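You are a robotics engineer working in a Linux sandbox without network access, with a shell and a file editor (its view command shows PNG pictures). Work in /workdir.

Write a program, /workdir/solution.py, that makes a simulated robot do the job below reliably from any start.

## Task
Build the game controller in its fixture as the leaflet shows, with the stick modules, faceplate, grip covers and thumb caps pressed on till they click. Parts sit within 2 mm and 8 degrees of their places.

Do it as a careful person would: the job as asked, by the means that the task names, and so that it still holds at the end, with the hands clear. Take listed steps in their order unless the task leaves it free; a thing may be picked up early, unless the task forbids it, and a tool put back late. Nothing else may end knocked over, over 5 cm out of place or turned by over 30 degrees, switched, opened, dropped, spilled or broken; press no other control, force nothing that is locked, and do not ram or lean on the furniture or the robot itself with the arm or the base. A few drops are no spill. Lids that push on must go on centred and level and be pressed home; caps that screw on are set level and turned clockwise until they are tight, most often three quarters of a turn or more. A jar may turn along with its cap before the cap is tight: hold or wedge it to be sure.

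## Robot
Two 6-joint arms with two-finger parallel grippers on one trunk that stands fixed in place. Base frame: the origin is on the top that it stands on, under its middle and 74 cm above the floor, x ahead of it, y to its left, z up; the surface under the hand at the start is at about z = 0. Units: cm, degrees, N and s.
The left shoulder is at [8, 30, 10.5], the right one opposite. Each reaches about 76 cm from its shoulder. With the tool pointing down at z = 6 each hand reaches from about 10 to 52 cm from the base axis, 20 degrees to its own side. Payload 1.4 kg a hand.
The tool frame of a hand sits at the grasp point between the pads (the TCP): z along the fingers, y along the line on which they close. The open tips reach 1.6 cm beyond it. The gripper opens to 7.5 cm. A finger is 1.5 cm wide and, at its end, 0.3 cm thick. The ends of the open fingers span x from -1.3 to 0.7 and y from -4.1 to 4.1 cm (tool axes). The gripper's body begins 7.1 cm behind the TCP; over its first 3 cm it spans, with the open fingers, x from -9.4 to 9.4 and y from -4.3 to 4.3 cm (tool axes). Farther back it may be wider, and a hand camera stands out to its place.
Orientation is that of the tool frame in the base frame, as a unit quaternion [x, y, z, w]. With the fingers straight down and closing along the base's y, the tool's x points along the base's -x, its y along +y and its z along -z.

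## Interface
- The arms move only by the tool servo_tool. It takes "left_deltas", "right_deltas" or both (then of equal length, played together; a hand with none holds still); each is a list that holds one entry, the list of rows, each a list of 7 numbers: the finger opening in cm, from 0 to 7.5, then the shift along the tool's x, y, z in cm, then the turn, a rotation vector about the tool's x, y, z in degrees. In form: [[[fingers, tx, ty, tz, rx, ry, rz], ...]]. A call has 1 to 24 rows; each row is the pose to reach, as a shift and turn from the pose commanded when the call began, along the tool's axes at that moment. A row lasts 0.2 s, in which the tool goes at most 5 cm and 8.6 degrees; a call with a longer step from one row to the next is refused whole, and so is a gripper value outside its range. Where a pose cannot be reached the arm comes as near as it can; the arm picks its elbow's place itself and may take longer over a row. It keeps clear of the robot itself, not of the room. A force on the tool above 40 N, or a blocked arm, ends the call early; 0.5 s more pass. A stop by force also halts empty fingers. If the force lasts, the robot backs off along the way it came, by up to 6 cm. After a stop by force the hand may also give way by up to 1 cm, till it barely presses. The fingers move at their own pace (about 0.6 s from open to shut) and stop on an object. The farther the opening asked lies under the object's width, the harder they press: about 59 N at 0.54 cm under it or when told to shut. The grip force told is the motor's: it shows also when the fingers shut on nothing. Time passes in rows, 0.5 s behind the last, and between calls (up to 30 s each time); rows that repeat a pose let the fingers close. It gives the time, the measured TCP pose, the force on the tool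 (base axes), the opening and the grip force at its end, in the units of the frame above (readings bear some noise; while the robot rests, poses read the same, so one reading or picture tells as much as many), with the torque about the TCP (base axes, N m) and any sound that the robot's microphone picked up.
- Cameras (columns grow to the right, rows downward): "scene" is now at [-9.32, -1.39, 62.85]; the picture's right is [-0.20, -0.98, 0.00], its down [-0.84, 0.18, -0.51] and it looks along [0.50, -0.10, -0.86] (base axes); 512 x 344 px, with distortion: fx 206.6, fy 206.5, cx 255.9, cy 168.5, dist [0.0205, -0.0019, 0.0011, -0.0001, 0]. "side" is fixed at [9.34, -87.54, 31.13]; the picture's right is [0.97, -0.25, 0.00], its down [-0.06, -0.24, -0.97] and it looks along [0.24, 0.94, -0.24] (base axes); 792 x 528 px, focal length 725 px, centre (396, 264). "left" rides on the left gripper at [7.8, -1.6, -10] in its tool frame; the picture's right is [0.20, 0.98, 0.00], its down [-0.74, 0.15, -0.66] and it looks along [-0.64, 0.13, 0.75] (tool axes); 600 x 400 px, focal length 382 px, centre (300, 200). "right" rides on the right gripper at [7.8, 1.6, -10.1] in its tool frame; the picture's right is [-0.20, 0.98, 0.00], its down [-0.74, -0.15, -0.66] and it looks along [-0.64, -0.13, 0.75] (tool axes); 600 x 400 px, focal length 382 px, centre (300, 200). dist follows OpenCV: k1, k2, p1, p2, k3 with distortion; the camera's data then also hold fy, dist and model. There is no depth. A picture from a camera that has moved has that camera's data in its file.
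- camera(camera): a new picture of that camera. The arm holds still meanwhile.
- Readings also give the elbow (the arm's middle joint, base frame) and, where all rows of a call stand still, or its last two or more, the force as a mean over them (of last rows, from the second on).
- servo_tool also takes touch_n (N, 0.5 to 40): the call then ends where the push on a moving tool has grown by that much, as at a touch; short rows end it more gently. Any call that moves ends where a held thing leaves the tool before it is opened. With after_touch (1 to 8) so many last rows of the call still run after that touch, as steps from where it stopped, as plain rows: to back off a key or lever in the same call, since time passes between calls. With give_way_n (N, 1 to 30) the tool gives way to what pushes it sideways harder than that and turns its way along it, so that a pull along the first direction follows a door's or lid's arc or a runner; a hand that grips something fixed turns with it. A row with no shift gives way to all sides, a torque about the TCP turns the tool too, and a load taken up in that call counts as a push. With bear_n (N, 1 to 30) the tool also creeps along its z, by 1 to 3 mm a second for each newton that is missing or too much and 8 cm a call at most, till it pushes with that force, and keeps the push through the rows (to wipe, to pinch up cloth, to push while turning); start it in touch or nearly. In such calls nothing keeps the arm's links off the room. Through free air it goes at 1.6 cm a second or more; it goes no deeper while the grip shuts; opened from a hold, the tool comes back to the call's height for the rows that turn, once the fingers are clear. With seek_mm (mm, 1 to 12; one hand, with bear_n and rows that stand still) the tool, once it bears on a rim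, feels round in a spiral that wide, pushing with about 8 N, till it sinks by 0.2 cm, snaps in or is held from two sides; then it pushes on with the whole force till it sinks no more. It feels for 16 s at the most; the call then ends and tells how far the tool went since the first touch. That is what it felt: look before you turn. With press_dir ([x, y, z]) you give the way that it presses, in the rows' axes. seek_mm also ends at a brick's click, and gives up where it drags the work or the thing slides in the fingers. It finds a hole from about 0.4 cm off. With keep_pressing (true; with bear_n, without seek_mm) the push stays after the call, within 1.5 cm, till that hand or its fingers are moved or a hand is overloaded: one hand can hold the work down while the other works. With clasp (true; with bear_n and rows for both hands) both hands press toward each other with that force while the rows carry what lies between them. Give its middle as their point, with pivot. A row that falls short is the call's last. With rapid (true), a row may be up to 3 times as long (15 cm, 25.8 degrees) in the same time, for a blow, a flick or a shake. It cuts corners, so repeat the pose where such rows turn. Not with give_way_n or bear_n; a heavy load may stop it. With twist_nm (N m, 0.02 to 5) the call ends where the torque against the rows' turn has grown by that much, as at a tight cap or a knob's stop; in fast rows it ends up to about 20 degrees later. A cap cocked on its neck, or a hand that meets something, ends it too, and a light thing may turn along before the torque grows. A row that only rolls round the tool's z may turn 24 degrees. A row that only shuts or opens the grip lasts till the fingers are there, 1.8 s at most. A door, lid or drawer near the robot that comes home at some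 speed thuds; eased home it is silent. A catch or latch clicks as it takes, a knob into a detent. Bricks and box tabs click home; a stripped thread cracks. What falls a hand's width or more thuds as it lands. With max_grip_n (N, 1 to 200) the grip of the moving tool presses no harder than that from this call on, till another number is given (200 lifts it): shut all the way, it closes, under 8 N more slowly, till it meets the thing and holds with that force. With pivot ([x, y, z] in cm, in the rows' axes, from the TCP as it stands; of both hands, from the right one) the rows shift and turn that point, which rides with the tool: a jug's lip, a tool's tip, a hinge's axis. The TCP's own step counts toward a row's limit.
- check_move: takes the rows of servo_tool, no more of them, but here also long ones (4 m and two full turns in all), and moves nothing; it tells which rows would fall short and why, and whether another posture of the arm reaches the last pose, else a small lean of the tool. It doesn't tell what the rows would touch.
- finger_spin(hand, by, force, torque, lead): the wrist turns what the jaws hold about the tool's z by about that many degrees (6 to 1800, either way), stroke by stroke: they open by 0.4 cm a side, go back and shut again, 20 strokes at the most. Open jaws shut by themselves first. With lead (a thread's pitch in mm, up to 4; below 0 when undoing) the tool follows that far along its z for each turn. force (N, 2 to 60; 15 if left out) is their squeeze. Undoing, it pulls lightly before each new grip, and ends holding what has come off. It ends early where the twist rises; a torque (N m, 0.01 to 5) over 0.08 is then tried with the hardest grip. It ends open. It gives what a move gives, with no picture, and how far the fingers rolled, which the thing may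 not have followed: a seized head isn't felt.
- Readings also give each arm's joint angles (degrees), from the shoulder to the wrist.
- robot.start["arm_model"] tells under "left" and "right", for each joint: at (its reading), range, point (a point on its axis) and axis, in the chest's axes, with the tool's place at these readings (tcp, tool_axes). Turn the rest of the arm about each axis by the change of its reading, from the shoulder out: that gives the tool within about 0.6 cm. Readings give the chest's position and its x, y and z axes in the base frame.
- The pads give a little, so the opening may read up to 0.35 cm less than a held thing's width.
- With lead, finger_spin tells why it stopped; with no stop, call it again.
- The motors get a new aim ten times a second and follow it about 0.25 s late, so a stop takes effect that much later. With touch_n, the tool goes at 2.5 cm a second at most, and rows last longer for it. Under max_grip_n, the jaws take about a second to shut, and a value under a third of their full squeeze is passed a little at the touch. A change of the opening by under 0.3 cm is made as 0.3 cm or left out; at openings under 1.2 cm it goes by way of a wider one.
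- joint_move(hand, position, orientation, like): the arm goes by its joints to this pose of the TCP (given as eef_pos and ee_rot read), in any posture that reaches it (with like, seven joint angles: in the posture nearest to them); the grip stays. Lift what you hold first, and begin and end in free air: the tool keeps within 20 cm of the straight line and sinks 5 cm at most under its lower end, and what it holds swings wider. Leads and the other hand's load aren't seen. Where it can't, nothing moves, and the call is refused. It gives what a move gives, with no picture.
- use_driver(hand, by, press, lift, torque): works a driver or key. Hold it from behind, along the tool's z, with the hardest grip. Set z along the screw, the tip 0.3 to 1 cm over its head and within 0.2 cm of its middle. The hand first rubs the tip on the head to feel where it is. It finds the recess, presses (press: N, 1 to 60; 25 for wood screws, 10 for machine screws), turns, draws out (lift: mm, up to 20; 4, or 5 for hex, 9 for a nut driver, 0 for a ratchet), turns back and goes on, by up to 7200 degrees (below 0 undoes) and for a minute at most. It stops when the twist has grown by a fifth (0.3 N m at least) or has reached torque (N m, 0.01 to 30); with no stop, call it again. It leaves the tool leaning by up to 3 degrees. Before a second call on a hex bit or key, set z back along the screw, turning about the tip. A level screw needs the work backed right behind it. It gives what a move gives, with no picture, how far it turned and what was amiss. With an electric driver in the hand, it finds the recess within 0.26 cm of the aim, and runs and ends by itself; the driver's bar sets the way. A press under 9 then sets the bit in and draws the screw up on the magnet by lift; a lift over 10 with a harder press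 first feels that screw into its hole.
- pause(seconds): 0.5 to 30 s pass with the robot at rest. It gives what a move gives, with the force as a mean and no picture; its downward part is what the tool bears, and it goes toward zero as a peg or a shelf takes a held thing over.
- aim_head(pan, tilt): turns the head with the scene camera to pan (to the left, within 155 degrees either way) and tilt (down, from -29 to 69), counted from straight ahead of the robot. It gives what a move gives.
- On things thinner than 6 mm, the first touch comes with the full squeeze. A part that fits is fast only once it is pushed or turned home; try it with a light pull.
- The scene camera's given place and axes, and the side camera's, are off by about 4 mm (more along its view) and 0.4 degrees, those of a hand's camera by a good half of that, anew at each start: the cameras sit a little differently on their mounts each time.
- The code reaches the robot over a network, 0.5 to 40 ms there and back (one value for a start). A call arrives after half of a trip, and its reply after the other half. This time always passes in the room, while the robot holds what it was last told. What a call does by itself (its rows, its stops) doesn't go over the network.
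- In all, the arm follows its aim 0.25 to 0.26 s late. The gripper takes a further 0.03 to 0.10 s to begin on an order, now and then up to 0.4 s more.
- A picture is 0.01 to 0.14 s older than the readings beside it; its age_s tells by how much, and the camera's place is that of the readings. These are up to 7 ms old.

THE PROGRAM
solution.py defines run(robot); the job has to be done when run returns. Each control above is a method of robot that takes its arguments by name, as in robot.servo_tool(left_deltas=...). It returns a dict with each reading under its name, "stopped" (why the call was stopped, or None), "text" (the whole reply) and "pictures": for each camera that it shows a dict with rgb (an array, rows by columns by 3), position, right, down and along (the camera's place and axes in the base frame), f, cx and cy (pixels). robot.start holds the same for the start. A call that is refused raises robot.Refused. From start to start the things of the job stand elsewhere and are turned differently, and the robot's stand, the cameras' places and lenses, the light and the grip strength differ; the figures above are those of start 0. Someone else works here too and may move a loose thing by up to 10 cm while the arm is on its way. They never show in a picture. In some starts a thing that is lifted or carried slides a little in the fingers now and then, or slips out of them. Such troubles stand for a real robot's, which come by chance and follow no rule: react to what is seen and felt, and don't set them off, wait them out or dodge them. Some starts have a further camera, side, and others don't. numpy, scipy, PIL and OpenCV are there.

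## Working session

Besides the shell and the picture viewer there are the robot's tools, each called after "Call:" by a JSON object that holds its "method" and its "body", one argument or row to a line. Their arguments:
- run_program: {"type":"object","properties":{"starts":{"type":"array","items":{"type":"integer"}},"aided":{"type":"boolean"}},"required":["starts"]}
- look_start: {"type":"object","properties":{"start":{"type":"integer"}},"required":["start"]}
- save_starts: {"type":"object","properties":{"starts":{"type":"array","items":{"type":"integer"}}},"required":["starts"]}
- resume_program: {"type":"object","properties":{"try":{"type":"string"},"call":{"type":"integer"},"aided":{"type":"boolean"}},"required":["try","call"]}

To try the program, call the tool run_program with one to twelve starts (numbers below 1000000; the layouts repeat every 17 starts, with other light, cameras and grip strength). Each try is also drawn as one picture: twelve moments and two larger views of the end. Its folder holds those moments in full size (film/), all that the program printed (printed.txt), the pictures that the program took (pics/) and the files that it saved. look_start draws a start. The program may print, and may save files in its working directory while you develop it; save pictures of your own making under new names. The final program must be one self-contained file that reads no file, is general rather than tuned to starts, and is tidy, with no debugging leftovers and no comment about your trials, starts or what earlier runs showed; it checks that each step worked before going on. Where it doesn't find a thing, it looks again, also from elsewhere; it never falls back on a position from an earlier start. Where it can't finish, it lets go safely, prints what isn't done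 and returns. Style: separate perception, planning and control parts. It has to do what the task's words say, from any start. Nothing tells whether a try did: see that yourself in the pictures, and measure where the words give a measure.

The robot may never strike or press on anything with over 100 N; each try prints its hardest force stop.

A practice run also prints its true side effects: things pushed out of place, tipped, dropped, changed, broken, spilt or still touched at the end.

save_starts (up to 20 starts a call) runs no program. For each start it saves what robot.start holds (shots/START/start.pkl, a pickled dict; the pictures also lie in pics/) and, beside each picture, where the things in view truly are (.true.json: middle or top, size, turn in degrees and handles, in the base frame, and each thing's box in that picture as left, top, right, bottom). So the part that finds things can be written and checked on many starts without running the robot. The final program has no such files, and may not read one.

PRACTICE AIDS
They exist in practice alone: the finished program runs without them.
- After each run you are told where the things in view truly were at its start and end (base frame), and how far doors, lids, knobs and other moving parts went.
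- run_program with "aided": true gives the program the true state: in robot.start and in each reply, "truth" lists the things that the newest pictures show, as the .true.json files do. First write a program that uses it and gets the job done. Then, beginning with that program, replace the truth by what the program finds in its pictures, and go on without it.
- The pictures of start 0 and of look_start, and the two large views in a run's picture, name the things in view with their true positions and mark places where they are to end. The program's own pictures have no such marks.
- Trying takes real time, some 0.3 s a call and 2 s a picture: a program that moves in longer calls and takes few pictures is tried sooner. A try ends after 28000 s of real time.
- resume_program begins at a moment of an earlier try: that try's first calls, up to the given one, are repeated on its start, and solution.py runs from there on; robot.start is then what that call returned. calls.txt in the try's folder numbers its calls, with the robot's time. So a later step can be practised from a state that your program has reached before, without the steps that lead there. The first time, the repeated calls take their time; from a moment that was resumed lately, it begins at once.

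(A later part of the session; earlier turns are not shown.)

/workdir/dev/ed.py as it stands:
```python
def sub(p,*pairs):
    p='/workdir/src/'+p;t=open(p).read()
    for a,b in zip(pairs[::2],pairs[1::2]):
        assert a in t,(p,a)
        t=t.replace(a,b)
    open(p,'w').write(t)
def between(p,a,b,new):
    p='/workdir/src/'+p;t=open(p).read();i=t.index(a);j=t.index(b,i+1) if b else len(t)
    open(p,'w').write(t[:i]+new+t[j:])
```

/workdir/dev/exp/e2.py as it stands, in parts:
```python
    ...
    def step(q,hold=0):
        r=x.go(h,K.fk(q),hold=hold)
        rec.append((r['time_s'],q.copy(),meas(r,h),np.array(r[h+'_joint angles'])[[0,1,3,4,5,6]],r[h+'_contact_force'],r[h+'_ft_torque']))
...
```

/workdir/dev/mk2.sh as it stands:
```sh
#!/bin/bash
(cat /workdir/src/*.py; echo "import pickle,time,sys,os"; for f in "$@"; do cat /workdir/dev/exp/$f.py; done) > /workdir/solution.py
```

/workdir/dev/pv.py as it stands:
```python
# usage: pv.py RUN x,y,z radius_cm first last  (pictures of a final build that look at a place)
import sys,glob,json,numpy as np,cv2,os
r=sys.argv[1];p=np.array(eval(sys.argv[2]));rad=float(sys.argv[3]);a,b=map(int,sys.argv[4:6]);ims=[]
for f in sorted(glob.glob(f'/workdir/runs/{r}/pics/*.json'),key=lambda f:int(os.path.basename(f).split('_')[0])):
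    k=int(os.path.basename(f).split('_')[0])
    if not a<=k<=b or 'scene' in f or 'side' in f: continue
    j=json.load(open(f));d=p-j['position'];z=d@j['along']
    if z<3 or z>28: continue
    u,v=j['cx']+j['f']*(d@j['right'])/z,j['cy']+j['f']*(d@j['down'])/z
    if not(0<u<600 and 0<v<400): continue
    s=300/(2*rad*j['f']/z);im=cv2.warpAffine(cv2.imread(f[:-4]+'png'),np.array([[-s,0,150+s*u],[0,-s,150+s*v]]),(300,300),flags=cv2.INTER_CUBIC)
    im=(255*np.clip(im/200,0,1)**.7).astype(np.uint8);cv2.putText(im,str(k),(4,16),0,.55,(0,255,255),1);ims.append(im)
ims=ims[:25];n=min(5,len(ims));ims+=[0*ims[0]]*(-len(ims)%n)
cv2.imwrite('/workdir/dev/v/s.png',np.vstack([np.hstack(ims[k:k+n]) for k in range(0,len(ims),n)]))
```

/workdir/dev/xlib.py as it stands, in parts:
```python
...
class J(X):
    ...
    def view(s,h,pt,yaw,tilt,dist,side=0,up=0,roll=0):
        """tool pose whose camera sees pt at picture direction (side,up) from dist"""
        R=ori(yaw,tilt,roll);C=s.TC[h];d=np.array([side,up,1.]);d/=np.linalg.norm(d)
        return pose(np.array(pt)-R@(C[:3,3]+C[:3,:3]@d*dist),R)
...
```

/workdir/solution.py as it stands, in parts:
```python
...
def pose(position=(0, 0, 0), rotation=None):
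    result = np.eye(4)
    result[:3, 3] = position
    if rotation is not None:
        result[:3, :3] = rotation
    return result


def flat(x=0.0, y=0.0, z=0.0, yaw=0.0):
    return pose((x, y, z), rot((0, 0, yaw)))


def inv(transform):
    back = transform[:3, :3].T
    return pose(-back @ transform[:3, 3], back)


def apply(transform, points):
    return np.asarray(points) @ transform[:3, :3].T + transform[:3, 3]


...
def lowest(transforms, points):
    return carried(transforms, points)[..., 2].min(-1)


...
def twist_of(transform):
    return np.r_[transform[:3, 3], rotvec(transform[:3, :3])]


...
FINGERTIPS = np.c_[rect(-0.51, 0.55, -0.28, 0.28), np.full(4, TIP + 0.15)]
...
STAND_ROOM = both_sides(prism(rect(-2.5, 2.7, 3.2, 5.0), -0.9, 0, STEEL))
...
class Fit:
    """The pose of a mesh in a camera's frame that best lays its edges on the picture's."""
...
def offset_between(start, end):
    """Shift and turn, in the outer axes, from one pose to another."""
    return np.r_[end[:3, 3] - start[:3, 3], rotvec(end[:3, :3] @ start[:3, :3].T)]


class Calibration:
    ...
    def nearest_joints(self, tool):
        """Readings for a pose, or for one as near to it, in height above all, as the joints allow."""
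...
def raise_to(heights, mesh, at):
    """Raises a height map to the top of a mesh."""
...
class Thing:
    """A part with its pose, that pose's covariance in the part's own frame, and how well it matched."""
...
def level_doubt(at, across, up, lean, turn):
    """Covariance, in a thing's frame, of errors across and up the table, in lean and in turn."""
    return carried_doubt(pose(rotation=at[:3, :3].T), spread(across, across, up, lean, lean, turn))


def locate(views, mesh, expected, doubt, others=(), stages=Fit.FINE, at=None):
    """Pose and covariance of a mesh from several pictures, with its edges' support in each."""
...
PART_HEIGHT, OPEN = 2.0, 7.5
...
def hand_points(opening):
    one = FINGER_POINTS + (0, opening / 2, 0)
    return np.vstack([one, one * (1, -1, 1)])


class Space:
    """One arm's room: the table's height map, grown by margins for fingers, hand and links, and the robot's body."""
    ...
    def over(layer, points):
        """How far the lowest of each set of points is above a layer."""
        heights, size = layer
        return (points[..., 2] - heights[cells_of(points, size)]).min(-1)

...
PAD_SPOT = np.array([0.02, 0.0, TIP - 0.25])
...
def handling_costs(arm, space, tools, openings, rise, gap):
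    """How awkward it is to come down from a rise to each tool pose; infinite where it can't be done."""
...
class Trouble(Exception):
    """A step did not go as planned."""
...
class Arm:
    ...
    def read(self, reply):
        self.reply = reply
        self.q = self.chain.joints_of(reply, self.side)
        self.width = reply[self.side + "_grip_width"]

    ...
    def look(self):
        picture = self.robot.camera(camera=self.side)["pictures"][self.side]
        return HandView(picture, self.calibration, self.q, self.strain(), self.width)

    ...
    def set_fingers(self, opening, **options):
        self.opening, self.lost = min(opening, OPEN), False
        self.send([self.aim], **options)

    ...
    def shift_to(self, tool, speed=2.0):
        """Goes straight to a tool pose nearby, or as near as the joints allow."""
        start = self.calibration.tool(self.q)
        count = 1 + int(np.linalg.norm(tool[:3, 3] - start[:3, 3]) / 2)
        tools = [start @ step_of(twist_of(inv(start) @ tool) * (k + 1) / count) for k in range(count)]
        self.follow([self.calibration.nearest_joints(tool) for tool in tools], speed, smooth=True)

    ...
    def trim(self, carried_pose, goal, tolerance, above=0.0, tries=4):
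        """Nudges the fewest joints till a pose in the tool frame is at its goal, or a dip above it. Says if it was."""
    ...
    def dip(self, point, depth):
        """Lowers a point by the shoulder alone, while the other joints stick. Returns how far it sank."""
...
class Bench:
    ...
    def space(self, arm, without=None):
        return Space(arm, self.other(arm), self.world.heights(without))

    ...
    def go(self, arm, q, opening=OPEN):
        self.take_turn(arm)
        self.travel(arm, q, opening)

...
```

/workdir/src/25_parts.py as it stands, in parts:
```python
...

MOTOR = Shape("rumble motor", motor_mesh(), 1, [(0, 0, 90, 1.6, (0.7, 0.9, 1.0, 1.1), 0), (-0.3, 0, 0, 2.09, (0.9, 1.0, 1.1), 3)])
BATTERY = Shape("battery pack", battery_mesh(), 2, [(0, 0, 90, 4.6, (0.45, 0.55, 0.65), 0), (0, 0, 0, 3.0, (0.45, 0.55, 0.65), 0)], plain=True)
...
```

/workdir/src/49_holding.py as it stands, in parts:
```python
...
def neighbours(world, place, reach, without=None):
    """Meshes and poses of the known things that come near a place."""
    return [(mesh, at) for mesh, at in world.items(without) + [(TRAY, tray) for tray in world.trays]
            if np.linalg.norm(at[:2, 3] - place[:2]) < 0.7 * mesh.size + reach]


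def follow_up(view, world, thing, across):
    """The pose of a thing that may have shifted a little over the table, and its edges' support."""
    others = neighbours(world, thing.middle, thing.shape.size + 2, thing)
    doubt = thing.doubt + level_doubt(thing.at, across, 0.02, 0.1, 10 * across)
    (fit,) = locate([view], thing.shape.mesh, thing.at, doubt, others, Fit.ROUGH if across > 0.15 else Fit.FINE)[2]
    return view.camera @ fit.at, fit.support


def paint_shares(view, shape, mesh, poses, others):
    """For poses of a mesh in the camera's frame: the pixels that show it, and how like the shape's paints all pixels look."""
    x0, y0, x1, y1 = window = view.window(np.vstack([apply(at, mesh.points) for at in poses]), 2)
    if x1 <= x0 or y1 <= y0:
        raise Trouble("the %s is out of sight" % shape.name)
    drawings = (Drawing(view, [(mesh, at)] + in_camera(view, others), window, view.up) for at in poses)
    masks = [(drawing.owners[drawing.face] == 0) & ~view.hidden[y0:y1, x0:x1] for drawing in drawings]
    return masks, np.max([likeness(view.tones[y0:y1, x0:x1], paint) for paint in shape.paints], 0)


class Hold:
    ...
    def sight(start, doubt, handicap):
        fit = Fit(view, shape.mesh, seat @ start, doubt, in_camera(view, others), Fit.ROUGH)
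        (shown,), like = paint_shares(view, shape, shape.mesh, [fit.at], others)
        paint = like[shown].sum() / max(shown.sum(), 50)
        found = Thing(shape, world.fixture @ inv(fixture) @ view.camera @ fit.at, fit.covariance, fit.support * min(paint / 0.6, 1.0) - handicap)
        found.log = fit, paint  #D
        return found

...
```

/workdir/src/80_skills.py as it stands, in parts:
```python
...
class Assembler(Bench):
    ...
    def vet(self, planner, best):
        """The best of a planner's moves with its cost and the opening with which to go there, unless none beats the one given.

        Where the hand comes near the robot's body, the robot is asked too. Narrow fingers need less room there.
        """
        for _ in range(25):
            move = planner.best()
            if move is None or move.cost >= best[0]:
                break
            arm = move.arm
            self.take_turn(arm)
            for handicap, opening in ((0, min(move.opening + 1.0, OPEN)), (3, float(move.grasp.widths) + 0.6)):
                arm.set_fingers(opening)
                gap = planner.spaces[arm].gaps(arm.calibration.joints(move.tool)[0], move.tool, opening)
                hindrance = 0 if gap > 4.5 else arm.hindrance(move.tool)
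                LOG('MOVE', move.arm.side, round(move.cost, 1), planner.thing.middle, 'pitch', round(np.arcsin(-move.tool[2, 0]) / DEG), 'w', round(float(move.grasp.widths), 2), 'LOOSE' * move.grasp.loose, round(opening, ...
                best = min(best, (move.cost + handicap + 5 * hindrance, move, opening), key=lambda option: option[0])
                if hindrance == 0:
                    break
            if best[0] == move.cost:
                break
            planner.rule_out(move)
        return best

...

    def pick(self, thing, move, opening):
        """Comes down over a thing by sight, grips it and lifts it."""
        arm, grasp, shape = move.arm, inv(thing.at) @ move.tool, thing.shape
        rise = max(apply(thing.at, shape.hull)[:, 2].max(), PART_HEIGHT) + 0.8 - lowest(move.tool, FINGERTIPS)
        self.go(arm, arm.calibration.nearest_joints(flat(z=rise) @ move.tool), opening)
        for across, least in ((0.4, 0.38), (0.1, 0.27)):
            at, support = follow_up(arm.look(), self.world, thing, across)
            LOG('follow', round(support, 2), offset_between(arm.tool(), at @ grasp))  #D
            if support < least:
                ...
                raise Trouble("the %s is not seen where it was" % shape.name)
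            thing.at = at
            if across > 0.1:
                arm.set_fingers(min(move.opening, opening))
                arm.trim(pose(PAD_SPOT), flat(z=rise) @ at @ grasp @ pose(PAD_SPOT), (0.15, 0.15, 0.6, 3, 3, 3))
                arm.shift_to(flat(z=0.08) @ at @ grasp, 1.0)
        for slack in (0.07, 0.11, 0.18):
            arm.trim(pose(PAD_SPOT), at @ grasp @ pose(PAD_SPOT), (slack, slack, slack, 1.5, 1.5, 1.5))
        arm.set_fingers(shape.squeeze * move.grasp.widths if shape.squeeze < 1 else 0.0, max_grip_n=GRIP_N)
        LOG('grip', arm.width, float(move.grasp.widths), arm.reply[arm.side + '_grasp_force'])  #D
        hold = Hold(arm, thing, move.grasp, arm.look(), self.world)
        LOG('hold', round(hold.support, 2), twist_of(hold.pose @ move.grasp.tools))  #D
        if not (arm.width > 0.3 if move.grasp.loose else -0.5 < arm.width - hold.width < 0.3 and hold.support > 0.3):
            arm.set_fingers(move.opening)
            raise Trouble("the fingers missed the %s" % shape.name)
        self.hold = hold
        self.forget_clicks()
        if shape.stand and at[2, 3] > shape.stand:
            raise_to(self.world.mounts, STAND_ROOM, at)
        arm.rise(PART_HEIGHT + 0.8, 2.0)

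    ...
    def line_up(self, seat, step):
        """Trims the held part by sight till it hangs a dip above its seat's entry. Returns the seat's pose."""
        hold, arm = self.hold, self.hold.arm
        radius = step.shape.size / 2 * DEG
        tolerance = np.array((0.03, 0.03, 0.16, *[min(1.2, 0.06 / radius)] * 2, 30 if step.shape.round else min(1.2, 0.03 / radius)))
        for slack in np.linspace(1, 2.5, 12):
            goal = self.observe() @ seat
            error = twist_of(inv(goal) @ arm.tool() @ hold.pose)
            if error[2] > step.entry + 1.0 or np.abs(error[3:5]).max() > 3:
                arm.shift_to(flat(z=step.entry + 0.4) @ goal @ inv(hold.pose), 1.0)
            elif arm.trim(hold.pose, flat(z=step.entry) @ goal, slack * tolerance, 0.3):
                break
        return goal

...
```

```bash
cd /workdir; grep -n -A9 "def motor_mesh" src/20_models.py; grep -n "PAD_SPOT =\|^TIP\|TIP," src/20_models.py src/55_grasps.py | head -4; cd dev;  python3 pv.py 047_start1037 "(50.7,6.1,0.8)" 3.5 500 1000
```

```text
69:def motor_mesh():
70-    def axle(radius, first, last, height, colour):
71-        return lathe([(radius, first), (radius, last)], colour, count=16).moved(pose((0, 0, height), rot((0, -90, 0))))
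72-
73-    end, top = 0.667, 1.404
74-    return join(pebble(*both(end), *both(0.8), 0, top, 0.275, POLISHED),
75-                prism(rect(end - 0.05, 0.748, *both(0.714)), 0.105, 1.316, (167, 65, 60)),
76-                axle(0.07, end, 1.0, 1.044, STEEL), axle(0.426, 0.924, 1.340, 0.975, (150, 120, 35)))
77-
78-
src/20_models.py:9:TIP, TRAY_FLOOR = 1.56, 0.41
src/20_models.py:14:    (-1.19, -3.0, 0.594, 0.085, 0.758), (0.86, -1.15, 0.565, -0.01, 0.41), (TIP, -0.51, 0.55, 0.01, 0.28)])
src/55_grasps.py:5:PAD_SPOT = np.array([0.02, 0.0, TIP - 0.25])
```

View /workdir/dev/v/s.png

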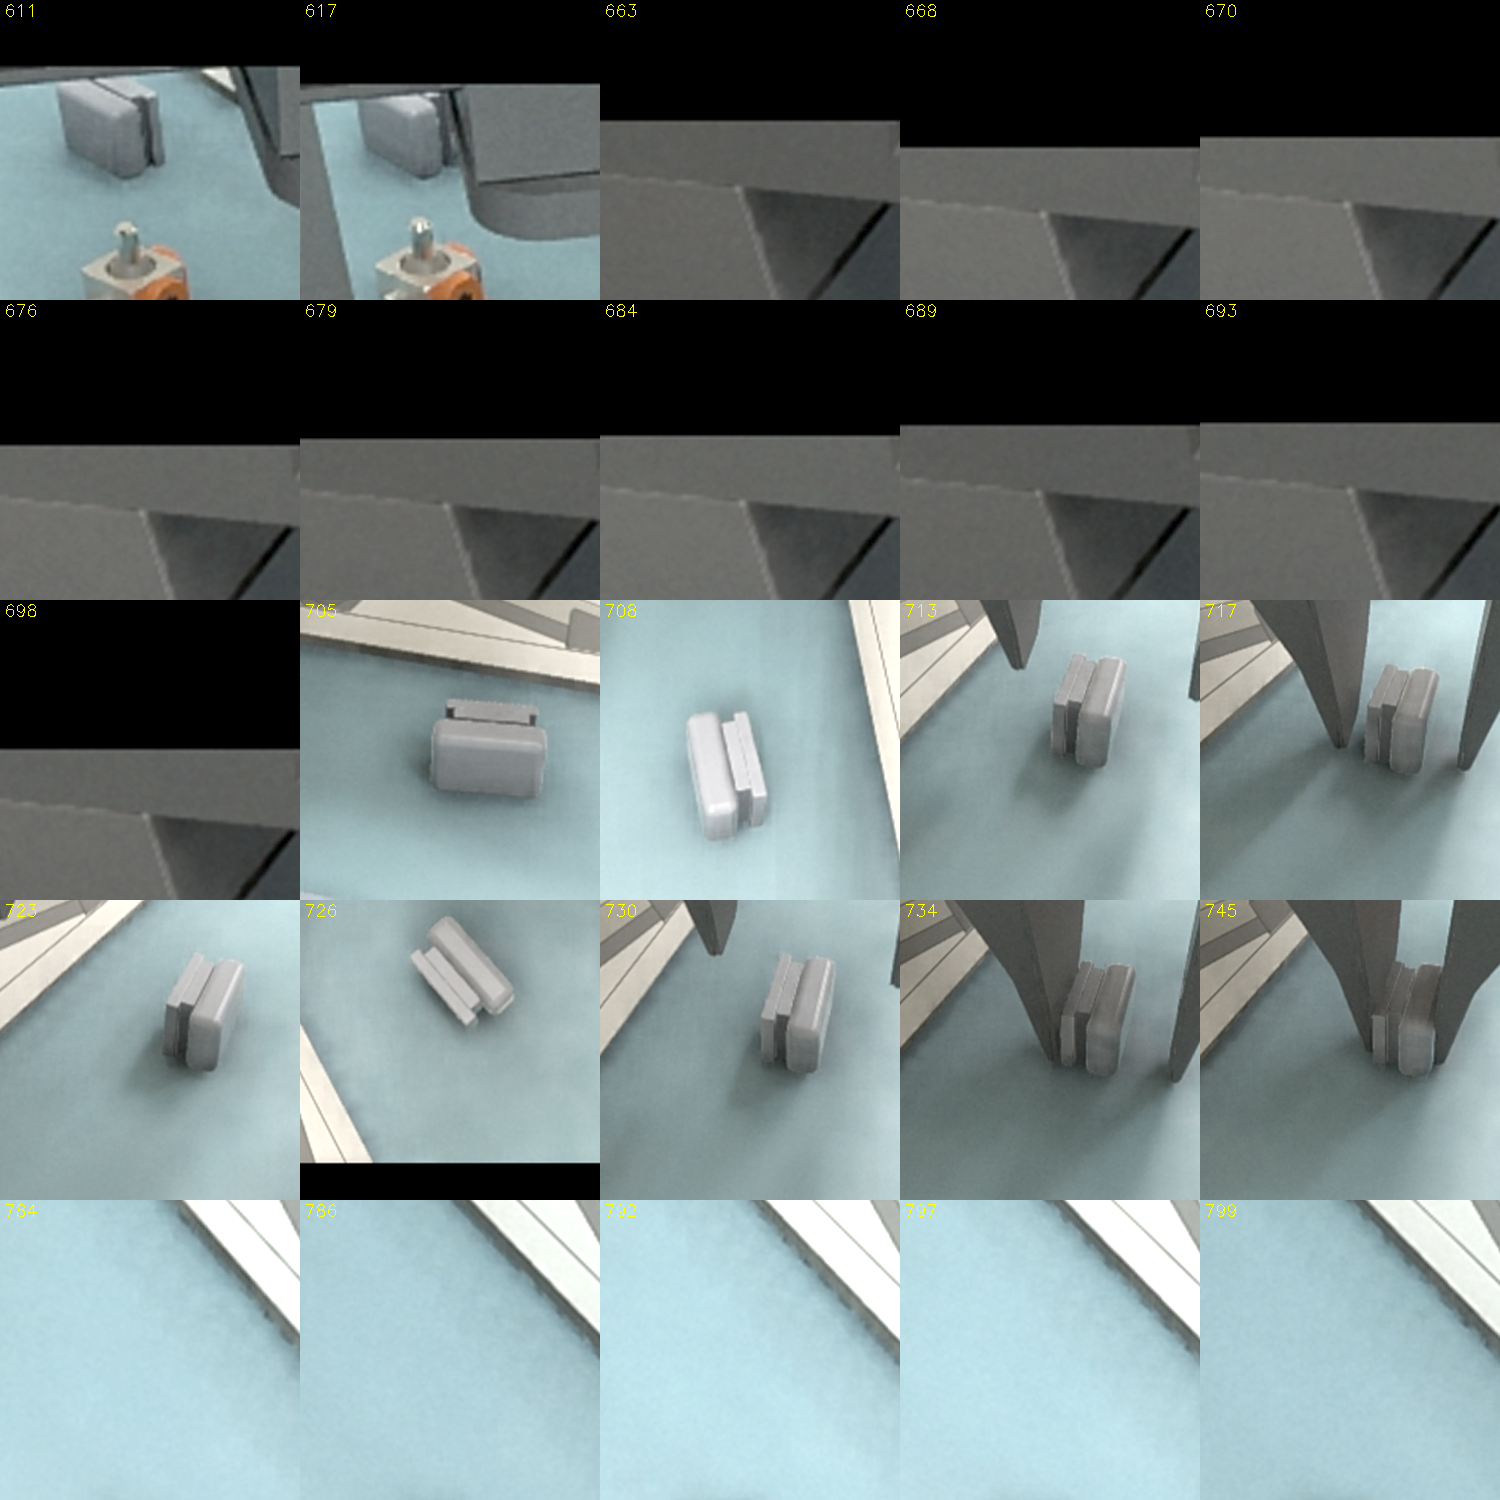

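```bash
cd /workdir/dev; cat > /tmp/e.py <<'E'
from ed import *
between('49_holding.py','def follow_up','def paint_shares',
'''def follow_up(view, world, thing):
    """The pose of a thing that may have shifted a little over the table, and its edges' support."""
    others, fits = neighbours(world, thing.middle, thing.shape.size + 2, thing), []
    for across, stages in ((0.1, Fit.FINE), (0.4, Fit.ROUGH)):
        doubt = thing.doubt + level_doubt(thing.at, across, 0.02, 0.1, 10 * across)
        fits += locate([view], thing.shape.mesh, thing.at, doubt, others, stages)[2]
    fit = fits[1] if fits[1].support > fits[0].support + 0.03 else fits[0]
    return view.camera @ fit.at, fit.support


''')
between('80_skills.py','    def pick(self','        arm.set_fingers(shape.squeeze',
'''    def sight_again(self, thing, least):
        """The pose of a thing under the hand, by a new picture that has to give at least this much support."""
        at, support = follow_up(self.working.look(), self.world, thing)
        LOG('follow', round(support, 2), offset_between(thing.at, at), apply(inv(self.working.tool()) @ at, thing.shape.middle), self.working.opening)  #D
        if support < least:
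            self.world.mirages.append(Thing(thing.shape, thing.at))
            raise Trouble("the %s is not seen where it was" % thing.shape.name)
        thing.at = at
        return at

    def come_down(self, thing, move, opening):
        """Brings the fingers round a thing by sight. They stay wide where there is room; narrow ones are eased past its top."""
        arm, grasp, spot = move.arm, inv(thing.at) @ move.tool, pose(PAD_SPOT)
        top = apply(thing.at, thing.shape.hull)[:, 2].max()
        level, rise = np.array([top, max(top, PART_HEIGHT) + 0.8]) - lowest(move.tool, FINGERTIPS)
        self.go(arm, arm.calibration.nearest_joints(flat(z=rise) @ move.tool), opening)
        tool = self.sight_again(thing, 0.38) @ grasp
        if Space.over(self.space(arm, thing).near, apply(tool, hand_points(opening))) < 0:
            arm.set_fingers(min(move.opening, opening))
        arm.trim(spot, flat(z=rise) @ tool @ spot, (0.15, 0.15, 0.6, 3, 3, 3))
        if arm.opening < move.grasp.widths + 1.0:
            arm.shift_to(flat(z=level + 0.6) @ tool, 1.0)
            arm.trim(spot, flat(z=level) @ tool @ spot, (0.06, 0.06, 0.15, 3, 3, 3), 0.35, 8)
            arm.dip(apply(tool, PAD_SPOT), 0.5)
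            LOG('EASED', twist_of(inv(flat(z=level) @ tool @ spot) @ arm.tool() @ spot))  #D
        arm.shift_to(flat(z=0.08) @ tool, 1.0)
        tool = self.sight_again(thing, 0.27) @ grasp
        for slack in (0.07, 0.11, 0.18):
            arm.trim(spot, tool @ spot, (slack, slack, slack, 1.5, 1.5, 1.5))

    def pick(self, thing, move, opening):
        """Grips a thing and lifts it."""
        arm, shape = move.arm, thing.shape
        self.come_down(thing, move, opening)
''')
sub('80_skills.py',
"""        if shape.stand and at[2, 3] > shape.stand:
            raise_to(self.world.mounts, STAND_ROOM, at)""","""        if shape.stand and thing.at[2, 3] > shape.stand:
            raise_to(self.world.mounts, STAND_ROOM, thing.at)""",
"for handicap, opening in ((0, min(move.opening + 1.0, OPEN)), (3, float(move.grasp.widths) + 0.6)):\n",
"for handicap, opening in ((0, move.opening + 1.0), (1.5, move.grasp.widths + 1.1), (5, move.grasp.widths + 0.6)):\n                opening = min(float(opening), OPEN)\n",
"""            if error[2] > step.entry + 1.0 or np.abs(error[3:5]).max() > 3:
                arm.shift_to(flat(z=step.entry + 0.4) @ goal @ inv(hold.pose), 1.0)
""","""            tool, lean = flat(z=step.entry + 0.4) @ goal @ inv(hold.pose), np.abs(error[3:5]).max()
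            if lean > 8 and handling_costs(arm, self.space(arm, hold.thing), tool, hold.width, 1.0, -0.2) > 7:
                raise Trouble("the %s has turned too far in the fingers" % hold.shape.name)
            if error[2] > step.entry + 1.0 or lean > 3:
                arm.shift_to(tool, 1.0)
""")
sub('25_parts.py',"2.09, (0.9, 1.0, 1.1), 3)","2.09, (1.0, 1.1, 1.2), 3)")
E
PYTHONPATH=. python3 /tmp/e.py; awk 'length>150 && !/#D/ {print FILENAME": "FNR": "length}' ../src/*.py; sed -n '/def vet/,/def plan(/p' ../src/80_skills.py; ./mk2.sh x e14; python3 -c "import ast;ast.parse(open('/workdir/solution.py').read())"
```

```text
    def vet(self, planner, best):
        """The best of a planner's moves with its cost and the opening with which to go there, unless none beats the one given.

        Where the hand comes near the robot's body, the robot is asked too. Narrow fingers need less room there.
        """
        for _ in range(25):
            move = planner.best()
            if move is None or move.cost >= best[0]:
                break
            arm = move.arm
            self.take_turn(arm)
            for handicap, opening in ((0, move.opening + 1.0), (1.5, move.grasp.widths + 1.1), (5, move.grasp.widths + 0.6)):
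                opening = min(float(opening), OPEN)
                arm.set_fingers(opening)
                gap = planner.spaces[arm].gaps(arm.calibration.joints(move.tool)[0], move.tool, opening)
                hindrance = 0 if gap > 4.5 else arm.hindrance(move.tool)
                LOG('MOVE', move.arm.side, round(move.cost, 1), planner.thing.middle, 'pitch', round(np.arcsin(-move.tool[2, 0]) / DEG), 'w', round(float(move.grasp.widths), 2), 'LOOSE' * move.grasp.loose, round(opening, 1), 'gap', round(float(gap), 1), hindrance, move.goal[:2, 3] if move.detour else '', round(tilt_of(move.goal)))  #D
                best = min(best, (move.cost + handicap + 5 * hindrance, move, opening), key=lambda option: option[0])
                if hindrance == 0:
                    break
            if best[0] == move.cost:
                break
            planner.rule_out(move)
        return best

    def plan(self, thing, step):
```

```bash
cd /workdir; ls; ls runs | tail -5; wc -l src/* solution.py; cat dev/mk2.sh; cat dev/rep.sh
```

```text
dev
pics
runs
shots
solution.py
src
start0
047_start1023
047_start1024
047_start1028
047_start1036
047_start1037
   261 src/10_geometry.py
   158 src/20_models.py
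   162 src/25_parts.py
   270 src/30_fitting.py
   176 src/40_chain.py
   173 src/45_eyes.py
   117 src/47_world.py
   258 src/48_finding.py
   120 src/49_holding.py
   149 src/50_space.py
   209 src/55_grasps.py
   209 src/60_arm.py
   132 src/70_bench.py
   317 src/80_skills.py
   119 src/90_job.py
  2911 solution.py
  5741 total
#!/bin/bash
(cat /workdir/src/*.py; echo "import pickle,time,sys,os"; for f in "$@"; do cat /workdir/dev/exp/$f.py; done) > /workdir/solution.py
# usage: rep.sh NNN  - short digest of troubles in each run
for r in /workdir/runs/$1_*; do echo "## $(basename $r)"; awk '/=====/{k=$3} /TROUBLE|SEARCHED|SLID|leant|snap.*xx|Error/{ if($2=="SEARCHED") s=$2" "$3; else if($2=="SLID") s="SLID"; else {s=substr($0,index($0,$3),48)}; printf "%s@%s %s; ",k,$1,s} END{print ""}' $r/log.txt | cut -c1-${2:-600}; done
```

```bash
cd /workdir; cat src/80_skills.py
```

```text
# =====================================================================================
# Control, part 3: taking parts, putting them down and seating them
# =====================================================================================

GRIP_N, CLICK_FORCES = 30.0, (12, 20, 26, 32)


class Assembler(Bench):
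    """What an arm can do with a part."""

    def __init__(self, robot):
        super().__init__(robot)
        self.hold, self.tried, self.pushed = None, [], False

    def clicked(self):
        """Whether a click was heard since the present part was last taken."""
        return any(arm.clicks for arm in self.arms)

    def forget_clicks(self):
        for arm in self.arms:
            arm.clicks = 0

    def is_guided(self, thing, step):
        return step.guides(inv(self.world.fixture) @ thing.at)

    def is_home(self, thing, step):
        return self.clicked() if step.clicks else step.holds(inv(self.world.fixture) @ thing.at)

    def look_closely(self, arm, thing):
        """Up to two pictures of a thing from different sides."""
        place, turns = thing.middle, attitudes(range(0, 360, 15), range(-40, 51, 10), (-25, 0, 25))
        q, tools = viewpoints(arm, self.space(arm), place, np.array((13, 16, 20, 26, 33)) + 0.4 * thing.shape.size, turns, row=0.25)
        eyes = (tools @ arm.calibration.camera())[:, :3, 3] - place
        sides = unit(eyes)
        sights = place + np.linspace(0.06, 0.8, 30)[:, None] * eyes[:, None]
        hidden = Space.over((self.world.heights(thing), CELL), sights) < 0
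        merit = -0.05 * np.linalg.norm(eyes, axis=1) - 3 * np.maximum(0.72 - sides[:, 2], 0) - 2 * hidden
        merit += self.chance.normal(0, 0.03, len(q))
        views = []
        for _ in range(min(10, len(q))):
            apart = [np.minimum(np.linalg.norm(sides - unit(view.camera[:3, 3] - place), axis=1), 0.7) for view in views]
            best = np.argmax(merit + 2 * sum(apart) - 0.004 * np.abs(q - arm.q).max(1))
            merit[np.abs(q - q[best]).max(1) < 15] -= 10
            with suppress(Trouble):
                self.go(arm, q[best])
                views.append(arm.look())
            if len(views) == 2:
                break
        return views

    def inspect(self, thing, step, least, trusted=True):
        """Finds a thing's exact pose from close by. Says if it is there; if not, it is forgotten.

        A trusted thing needs less evidence if it is found just where it was known to be.
        """
        world, shape = self.world, thing.shape
        at_seat = np.linalg.norm(thing.middle - apply(world.fixture @ step.seat, shape.middle)) < 2.0
        arm = self.working if at_seat and self.working else self.planner(thing, step).handiest_arm()
        views = self.look_closely(arm, thing) or self.look_closely(self.other(arm), thing)
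        found = Search(world, views, thing, thing.middle, 1.0).examine(shape, thing.middle)
        LOG('inspect', round(found.score, 2), found.middle - thing.middle, round(tilt_of(found.at), 1))  #D
        if at_seat and views:
            sights = [sight_in_seat(view, world, thing, step) for view in views]
            if np.mean([sight.score for sight in sights]) > max(found.score - 0.1, 0.4):
                found, least = max(sights, key=lambda sight: sight.score), 0.4
        agrees = np.linalg.norm(found.middle - thing.middle) < 0.3 and turned_apart(shape, found.at, thing.at) < 15
        if found.score < min(least, 0.36 if agrees and trusted else 1.0):
            world.loose.remove(thing)
            return False
        thing.at, thing.doubt = found.at, found.doubt
        return True

    def handicaps(self, arm, grasps):
        """Extra costs for grasps like those already tried in this step."""
        costs = np.zeros(len(grasps.costs))
        for move in self.tried:
            if move.arm is arm:
                costs += 1.0 + 3.0 * (np.einsum("kij,ij->k", grasps.tools[:, :3, :3], move.grasp.tools[:3, :3]) > 2.9)
        return costs

    def planner(self, thing, step, loosely=False):
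        return Planner(self.world, {arm: self.space(arm, thing) for arm in self.arms}, thing, step, self.handicaps, loosely)

    def vet(self, planner, best):
        """The best of a planner's moves with its cost and the opening with which to go there, unless none beats the one given.

        Where the hand comes near the robot's body, the robot is asked too. Narrow fingers need less room there.
        """
        for _ in range(25):
            move = planner.best()
            if move is None or move.cost >= best[0]:
                break
            arm = move.arm
            self.take_turn(arm)
            for handicap, opening in ((0, move.opening + 1.0), (1.5, move.grasp.widths + 1.1), (5, move.grasp.widths + 0.6)):
                opening = min(float(opening), OPEN)
                arm.set_fingers(opening)
                gap = planner.spaces[arm].gaps(arm.calibration.joints(move.tool)[0], move.tool, opening)
                hindrance = 0 if gap > 4.5 else arm.hindrance(move.tool)
                LOG('MOVE', move.arm.side, round(move.cost, 1), planner.thing.middle, 'pitch', round(np.arcsin(-move.tool[2, 0]) / DEG), 'w', round(float(move.grasp.widths), 2), 'LOOSE' * move.grasp.loose, round(opening, 1), 'gap', round(float(gap), 1), hindrance, move.goal[:2, 3] if move.detour else '', round(tilt_of(move.goal)))  #D
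                best = min(best, (move.cost + handicap + 5 * hindrance, move, opening), key=lambda option: option[0])
                if hindrance == 0:
                    break
            if best[0] == move.cost:
                break
            planner.rule_out(move)
        return best

    def plan(self, thing, step):
        """The best move toward the seat, and the opening with which to go there."""
        best = self.vet(self.planner(thing, step), (np.inf, None, None))
        if best[0] > 2 * LOOSE_COST and not thing.shape.round:
            best = self.vet(self.planner(thing, step, loosely=True), best)
        if np.isinf(best[0]):
            raise Trouble("no way was found to take the %s" % thing.shape.name)
        return best[1:]

    def sight_again(self, thing, least):
        """The pose of a thing under the hand, by a new picture that has to give at least this much support."""
        at, support = follow_up(self.working.look(), self.world, thing)
        LOG('follow', round(support, 2), offset_between(thing.at, at), apply(inv(self.working.tool()) @ at, thing.shape.middle), self.working.opening)  #D
        if support < least:
            self.world.mirages.append(Thing(thing.shape, thing.at))
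            raise Trouble("the %s is not seen where it was" % thing.shape.name)
        thing.at = at
        return at

    def come_down(self, thing, move, opening):
        """Brings the fingers round a thing by sight. They stay wide where there is room; narrow ones are eased past its top."""
        arm, grasp, spot = move.arm, inv(thing.at) @ move.tool, pose(PAD_SPOT)
        top = apply(thing.at, thing.shape.hull)[:, 2].max()
        level, rise = np.array([top, max(top, PART_HEIGHT) + 0.8]) - lowest(move.tool, FINGERTIPS)
        self.go(arm, arm.calibration.nearest_joints(flat(z=rise) @ move.tool), opening)
        tool = self.sight_again(thing, 0.38) @ grasp
        if Space.over(self.space(arm, thing).near, apply(tool, hand_points(opening))) < 0:
            arm.set_fingers(min(move.opening, opening))
        arm.trim(spot, flat(z=rise) @ tool @ spot, (0.15, 0.15, 0.6, 3, 3, 3))
        if arm.opening < move.grasp.widths + 1.0:
            arm.shift_to(flat(z=level + 0.6) @ tool, 1.0)
            arm.trim(spot, flat(z=level) @ tool @ spot, (0.06, 0.06, 0.15, 3, 3, 3), 0.35, 8)
            arm.dip(apply(tool, PAD_SPOT), 0.5)
            LOG('EASED', twist_of(inv(flat(z=level) @ tool @ spot) @ arm.tool() @ spot))  #D
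        arm.shift_to(flat(z=0.08) @ tool, 1.0)
        tool = self.sight_again(thing, 0.27) @ grasp
        for slack in (0.07, 0.11, 0.18):
            arm.trim(spot, tool @ spot, (slack, slack, slack, 1.5, 1.5, 1.5))

    def pick(self, thing, move, opening):
        """Grips a thing and lifts it."""
        arm, shape = move.arm, thing.shape
        self.come_down(thing, move, opening)
        arm.set_fingers(shape.squeeze * move.grasp.widths if shape.squeeze < 1 else 0.0, max_grip_n=GRIP_N)
        LOG('grip', arm.width, float(move.grasp.widths), arm.reply[arm.side + '_grasp_force'])  #D
        hold = Hold(arm, thing, move.grasp, arm.look(), self.world)
        LOG('hold', round(hold.support, 2), twist_of(hold.pose @ move.grasp.tools))  #D
        if not (arm.width > 0.3 if move.grasp.loose else -0.5 < arm.width - hold.width < 0.3 and hold.support > 0.3):
            arm.set_fingers(move.opening)
            raise Trouble("the fingers missed the %s" % shape.name)
        self.hold = hold
        self.forget_clicks()
        if shape.stand and thing.at[2, 3] > shape.stand:
            raise_to(self.world.mounts, STAND_ROOM, thing.at)
        arm.rise(PART_HEIGHT + 0.8, 2.0)

    def carry(self, at):
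        """Brings the held thing to a pose."""
        hold, arm = self.hold, self.hold.arm
        q, reached = arm.calibration.joints(at @ inv(hold.pose), 2.0)
        if not reached:
            raise Trouble("the %s can't be brought there as it is held" % hold.shape.name)
        self.travel(arm, q, arm.opening, hold, 3.0)

    def observe(self):
        """Looks at the fixture and at what is held. Returns the fixture's pose as the arm reckons it."""
        view, hold = self.working.look(), self.hold
        fixture = sight_fixture(view, self.world, [(hold.mesh, view.tool @ hold.pose)])
        hold.track(view, [(self.world.assembly(), fixture)])
        return fixture

    def let_go(self, play):
        hold, arm = self.hold, self.hold.arm
        hold.thing.at, self.hold = arm.tool() @ hold.pose, None
        arm.set_fingers(max(hold.width, arm.width) + play)
        arm.rise(3.0)

    def lower(self, points, height):
        """Dips till the lowest of these points of the tool frame is at a height, or something is met."""
        arm, stalled = self.working, False
        for _ in range(9):
            left = lowest(arm.tool(), points) - height
            if left < 0.12:
                break
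            depth = np.clip(left, 0.35, 0.5)
            stalls = arm.dip(apply(arm.tool(), points.mean(0)), depth + 0.3 * stalled) < 0.5 * depth
            if stalls and (stalled or left < 0.22):
                break
            stalled = stalls

    def put_down(self, spot):
        hold, arm = self.hold, self.hold.arm
        self.carry(flat(z=PART_HEIGHT + 0.8) @ spot)
        with suppress(Trouble):
            hold.track(arm.look(), neighbours(self.world, spot[:3, 3], hold.shape.size + 6, hold.thing))
        arm.shift_to(flat(z=0.4) @ spot @ inv(hold.pose), 1.0)
        self.lower(apply(hold.pose, hold.shape.hull), lowest(spot, hold.shape.hull) - 0.5)
        self.let_go(1.2)

    def line_up(self, seat, step):
        """Trims the held part by sight till it hangs a dip above its seat's entry. Returns the seat's pose."""
        hold, arm = self.hold, self.hold.arm
        radius = step.shape.size / 2 * DEG
        tolerance = np.array((0.03, 0.03, 0.16, *[min(1.2, 0.06 / radius)] * 2, 30 if step.shape.round else min(1.2, 0.03 / radius)))
        for slack in np.linspace(1, 2.5, 12):
            goal = self.observe() @ seat
            error = twist_of(inv(goal) @ arm.tool() @ hold.pose)
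            tool, lean = flat(z=step.entry + 0.4) @ goal @ inv(hold.pose), np.abs(error[3:5]).max()
            if lean > 8 and handling_costs(arm, self.space(arm, hold.thing), tool, hold.width, 1.0, -0.2) > 7:
                raise Trouble("the %s has turned too far in the fingers" % hold.shape.name)
            if error[2] > step.entry + 1.0 or lean > 3:
                arm.shift_to(tool, 1.0)
            elif arm.trim(hold.pose, flat(z=step.entry) @ goal, slack * tolerance, 0.3):
                break
        return goal

    def insert(self, step, seat):
        """Lets the held part into a seat, given in the fixture's frame, and lets go. A firm part that clicks is pressed first.

        Where the part comes down on the seat's rim, that shows by how much its height in the fingers was misjudged.
        """
        hold, arm, soft = self.hold, self.hold.arm, step.shape.squeeze < 1
        self.carry(self.world.fixture @ flat(z=step.entry + 2.0) @ seat)
        for _ in range(5):
            goal = self.line_up(seat, step)
            self.lower(hold.pose[None, :3, 3], goal[2, 3] + (0.2 if soft else -0.2 if step.clicks else step.release - 0.06))
            tool = inv(self.observe()) @ arm.tool()
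            off = twist_of(inv(seat) @ tool @ hold.pose)
            across, depth = np.hypot(*off[:2]), step.entry - off[2]
            grounded = Space.over(self.space(arm, hold.thing).close, apply(self.world.fixture @ tool, hand_points(hold.width))) < 0.05
            LOG('LOWERED', off, step.entry, Space.over(self.space(arm, hold.thing).close, apply(self.world.fixture @ tool, hand_points(hold.width))).round(2))  #D
            if not step.clicks:
                done = across < 0.2 and depth > (0.11 if grounded else np.clip(step.entry - step.release - 0.12, 0.11, 0.36))
            elif soft:
                done = self.clicked() or across < (0.25 if depth > 0.3 else 0.15)
            else:
                done = self.clicked() or across < 0.2 and depth > -0.1 and arm.press(goal[:3, 3], CLICK_FORCES)
            if done:
                return self.let_go(0.5)
            if step.clicks and not soft and depth > step.entry + 0.15:
                break
            if abs(depth) < 0.36 and not (soft or grounded):
                hold.misjudged(0.75 * depth)
            arm.rise(1.5)
        raise Trouble("the %s does not go in" % hold.shape.name)

    def check(self, thing, step):
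        """Says if a thing that the hand has just left is plainly seen in its seat."""
        self.working.set_fingers(OPEN)
        sight = sight_in_seat(self.working.look(), self.world, thing, step)
        if sight.score < 0.5 or not self.is_guided(sight, step):
            return False
        thing.at, thing.doubt = sight.at, sight.doubt
        return True

    def push_home(self, thing, step):
        """Pushes down on a part in its seat with shut fingers: till it clicks, or lightly if it is not to click."""
        self.pushed = True
        for point in step.pushes:
            point = apply(inv(self.world.fixture) @ thing.at, point)
            push = plan_push({arm: self.space(arm) for arm in self.arms}, apply(self.world.fixture, point))
            if push is None or self.is_home(thing, step):
                continue
            arm, tool, touch = push
            self.go(arm, arm.calibration.nearest_joints(flat(z=2.0) @ tool), 3.0)
            fixture = sight_fixture(arm.look(), self.world, [(thing.shape.mesh, thing.at)])
            goal = pose(apply(fixture, point), tool[:3, :3])
            arm.set_fingers(0.0, max_grip_n=GRIP_N)
            arm.shift_to(flat(z=0.5) @ goal @ pose(-touch), 1.0)
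            arm.trim(pose(touch), goal, (0.06, 0.06, 0.15, 5, 5, 5), 0.35, 8)
            self.lower(touch[None], goal[2, 3] - step.entry - 0.2)
            LOG('PUSH', apply(arm.tool(), touch) - goal[:3, 3])  #D
            if not self.is_home(thing, step):
                arm.press(goal[:3, 3], CLICK_FORCES if step.clicks else (6,))
            LOG('PUSHED', self.clicked(), apply(arm.tool(), touch) - goal[:3, 3])  #D
            arm.rise(3.0)
            if not step.clicks:
                self.check(thing, step)

    def set_aside(self):
        """Puts what the hand holds on a free spot, upright if it is held about so."""
        hold, arm = self.hold, self.hold.arm
        arm.rise(1.5)
        at = arm.tool() @ hold.pose
        lying = hold.shape.rests[0] if tilt_of(at) < 30 else pose(rotation=at[:3, :3])
        lying = flat(z=-lowest(lying, hold.shape.hull)) @ lying
        spots = free_spots(self.world.heights(hold.thing), hold.shape, [arm], 8)
        places = np.array([flat(*spot, yaw) @ lying for spot in spots for yaw in range(0, 360, 30)]).reshape(-1, 4, 4)
        costs = handling_costs(arm, self.space(arm, hold.thing), flat(z=0.3) @ places @ inv(hold.pose), hold.width + 1.2, 3.0, 0.0)
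        if np.isinf(costs).all():
            raise Trouble("there is no room to put the %s down" % hold.shape.name)
        costs += 0.1 * np.linalg.norm(places[:, :3, 3] - at[:3, 3], axis=1) + self.chance.normal(0, 0.3, len(costs))
        self.put_down(places[costs.argmin()])

    def free_hand(self):
        """After a trouble: sets down whatever the working hand still holds, and clears the hand."""
        arm = self.working
        for _ in range(3):
            if self.hold and not arm.lost and not self.clicked():
                with suppress(Trouble):
                    self.set_aside()
        if self.hold:
            self.hold.thing.at = arm.tool() @ self.hold.pose
            self.world.loose.remove(self.hold.thing)
            self.hold = None
        if arm:
            with suppress(Trouble):
                arm.set_fingers(max(arm.opening, arm.width + 0.5))
                arm.rise(3.0)
```

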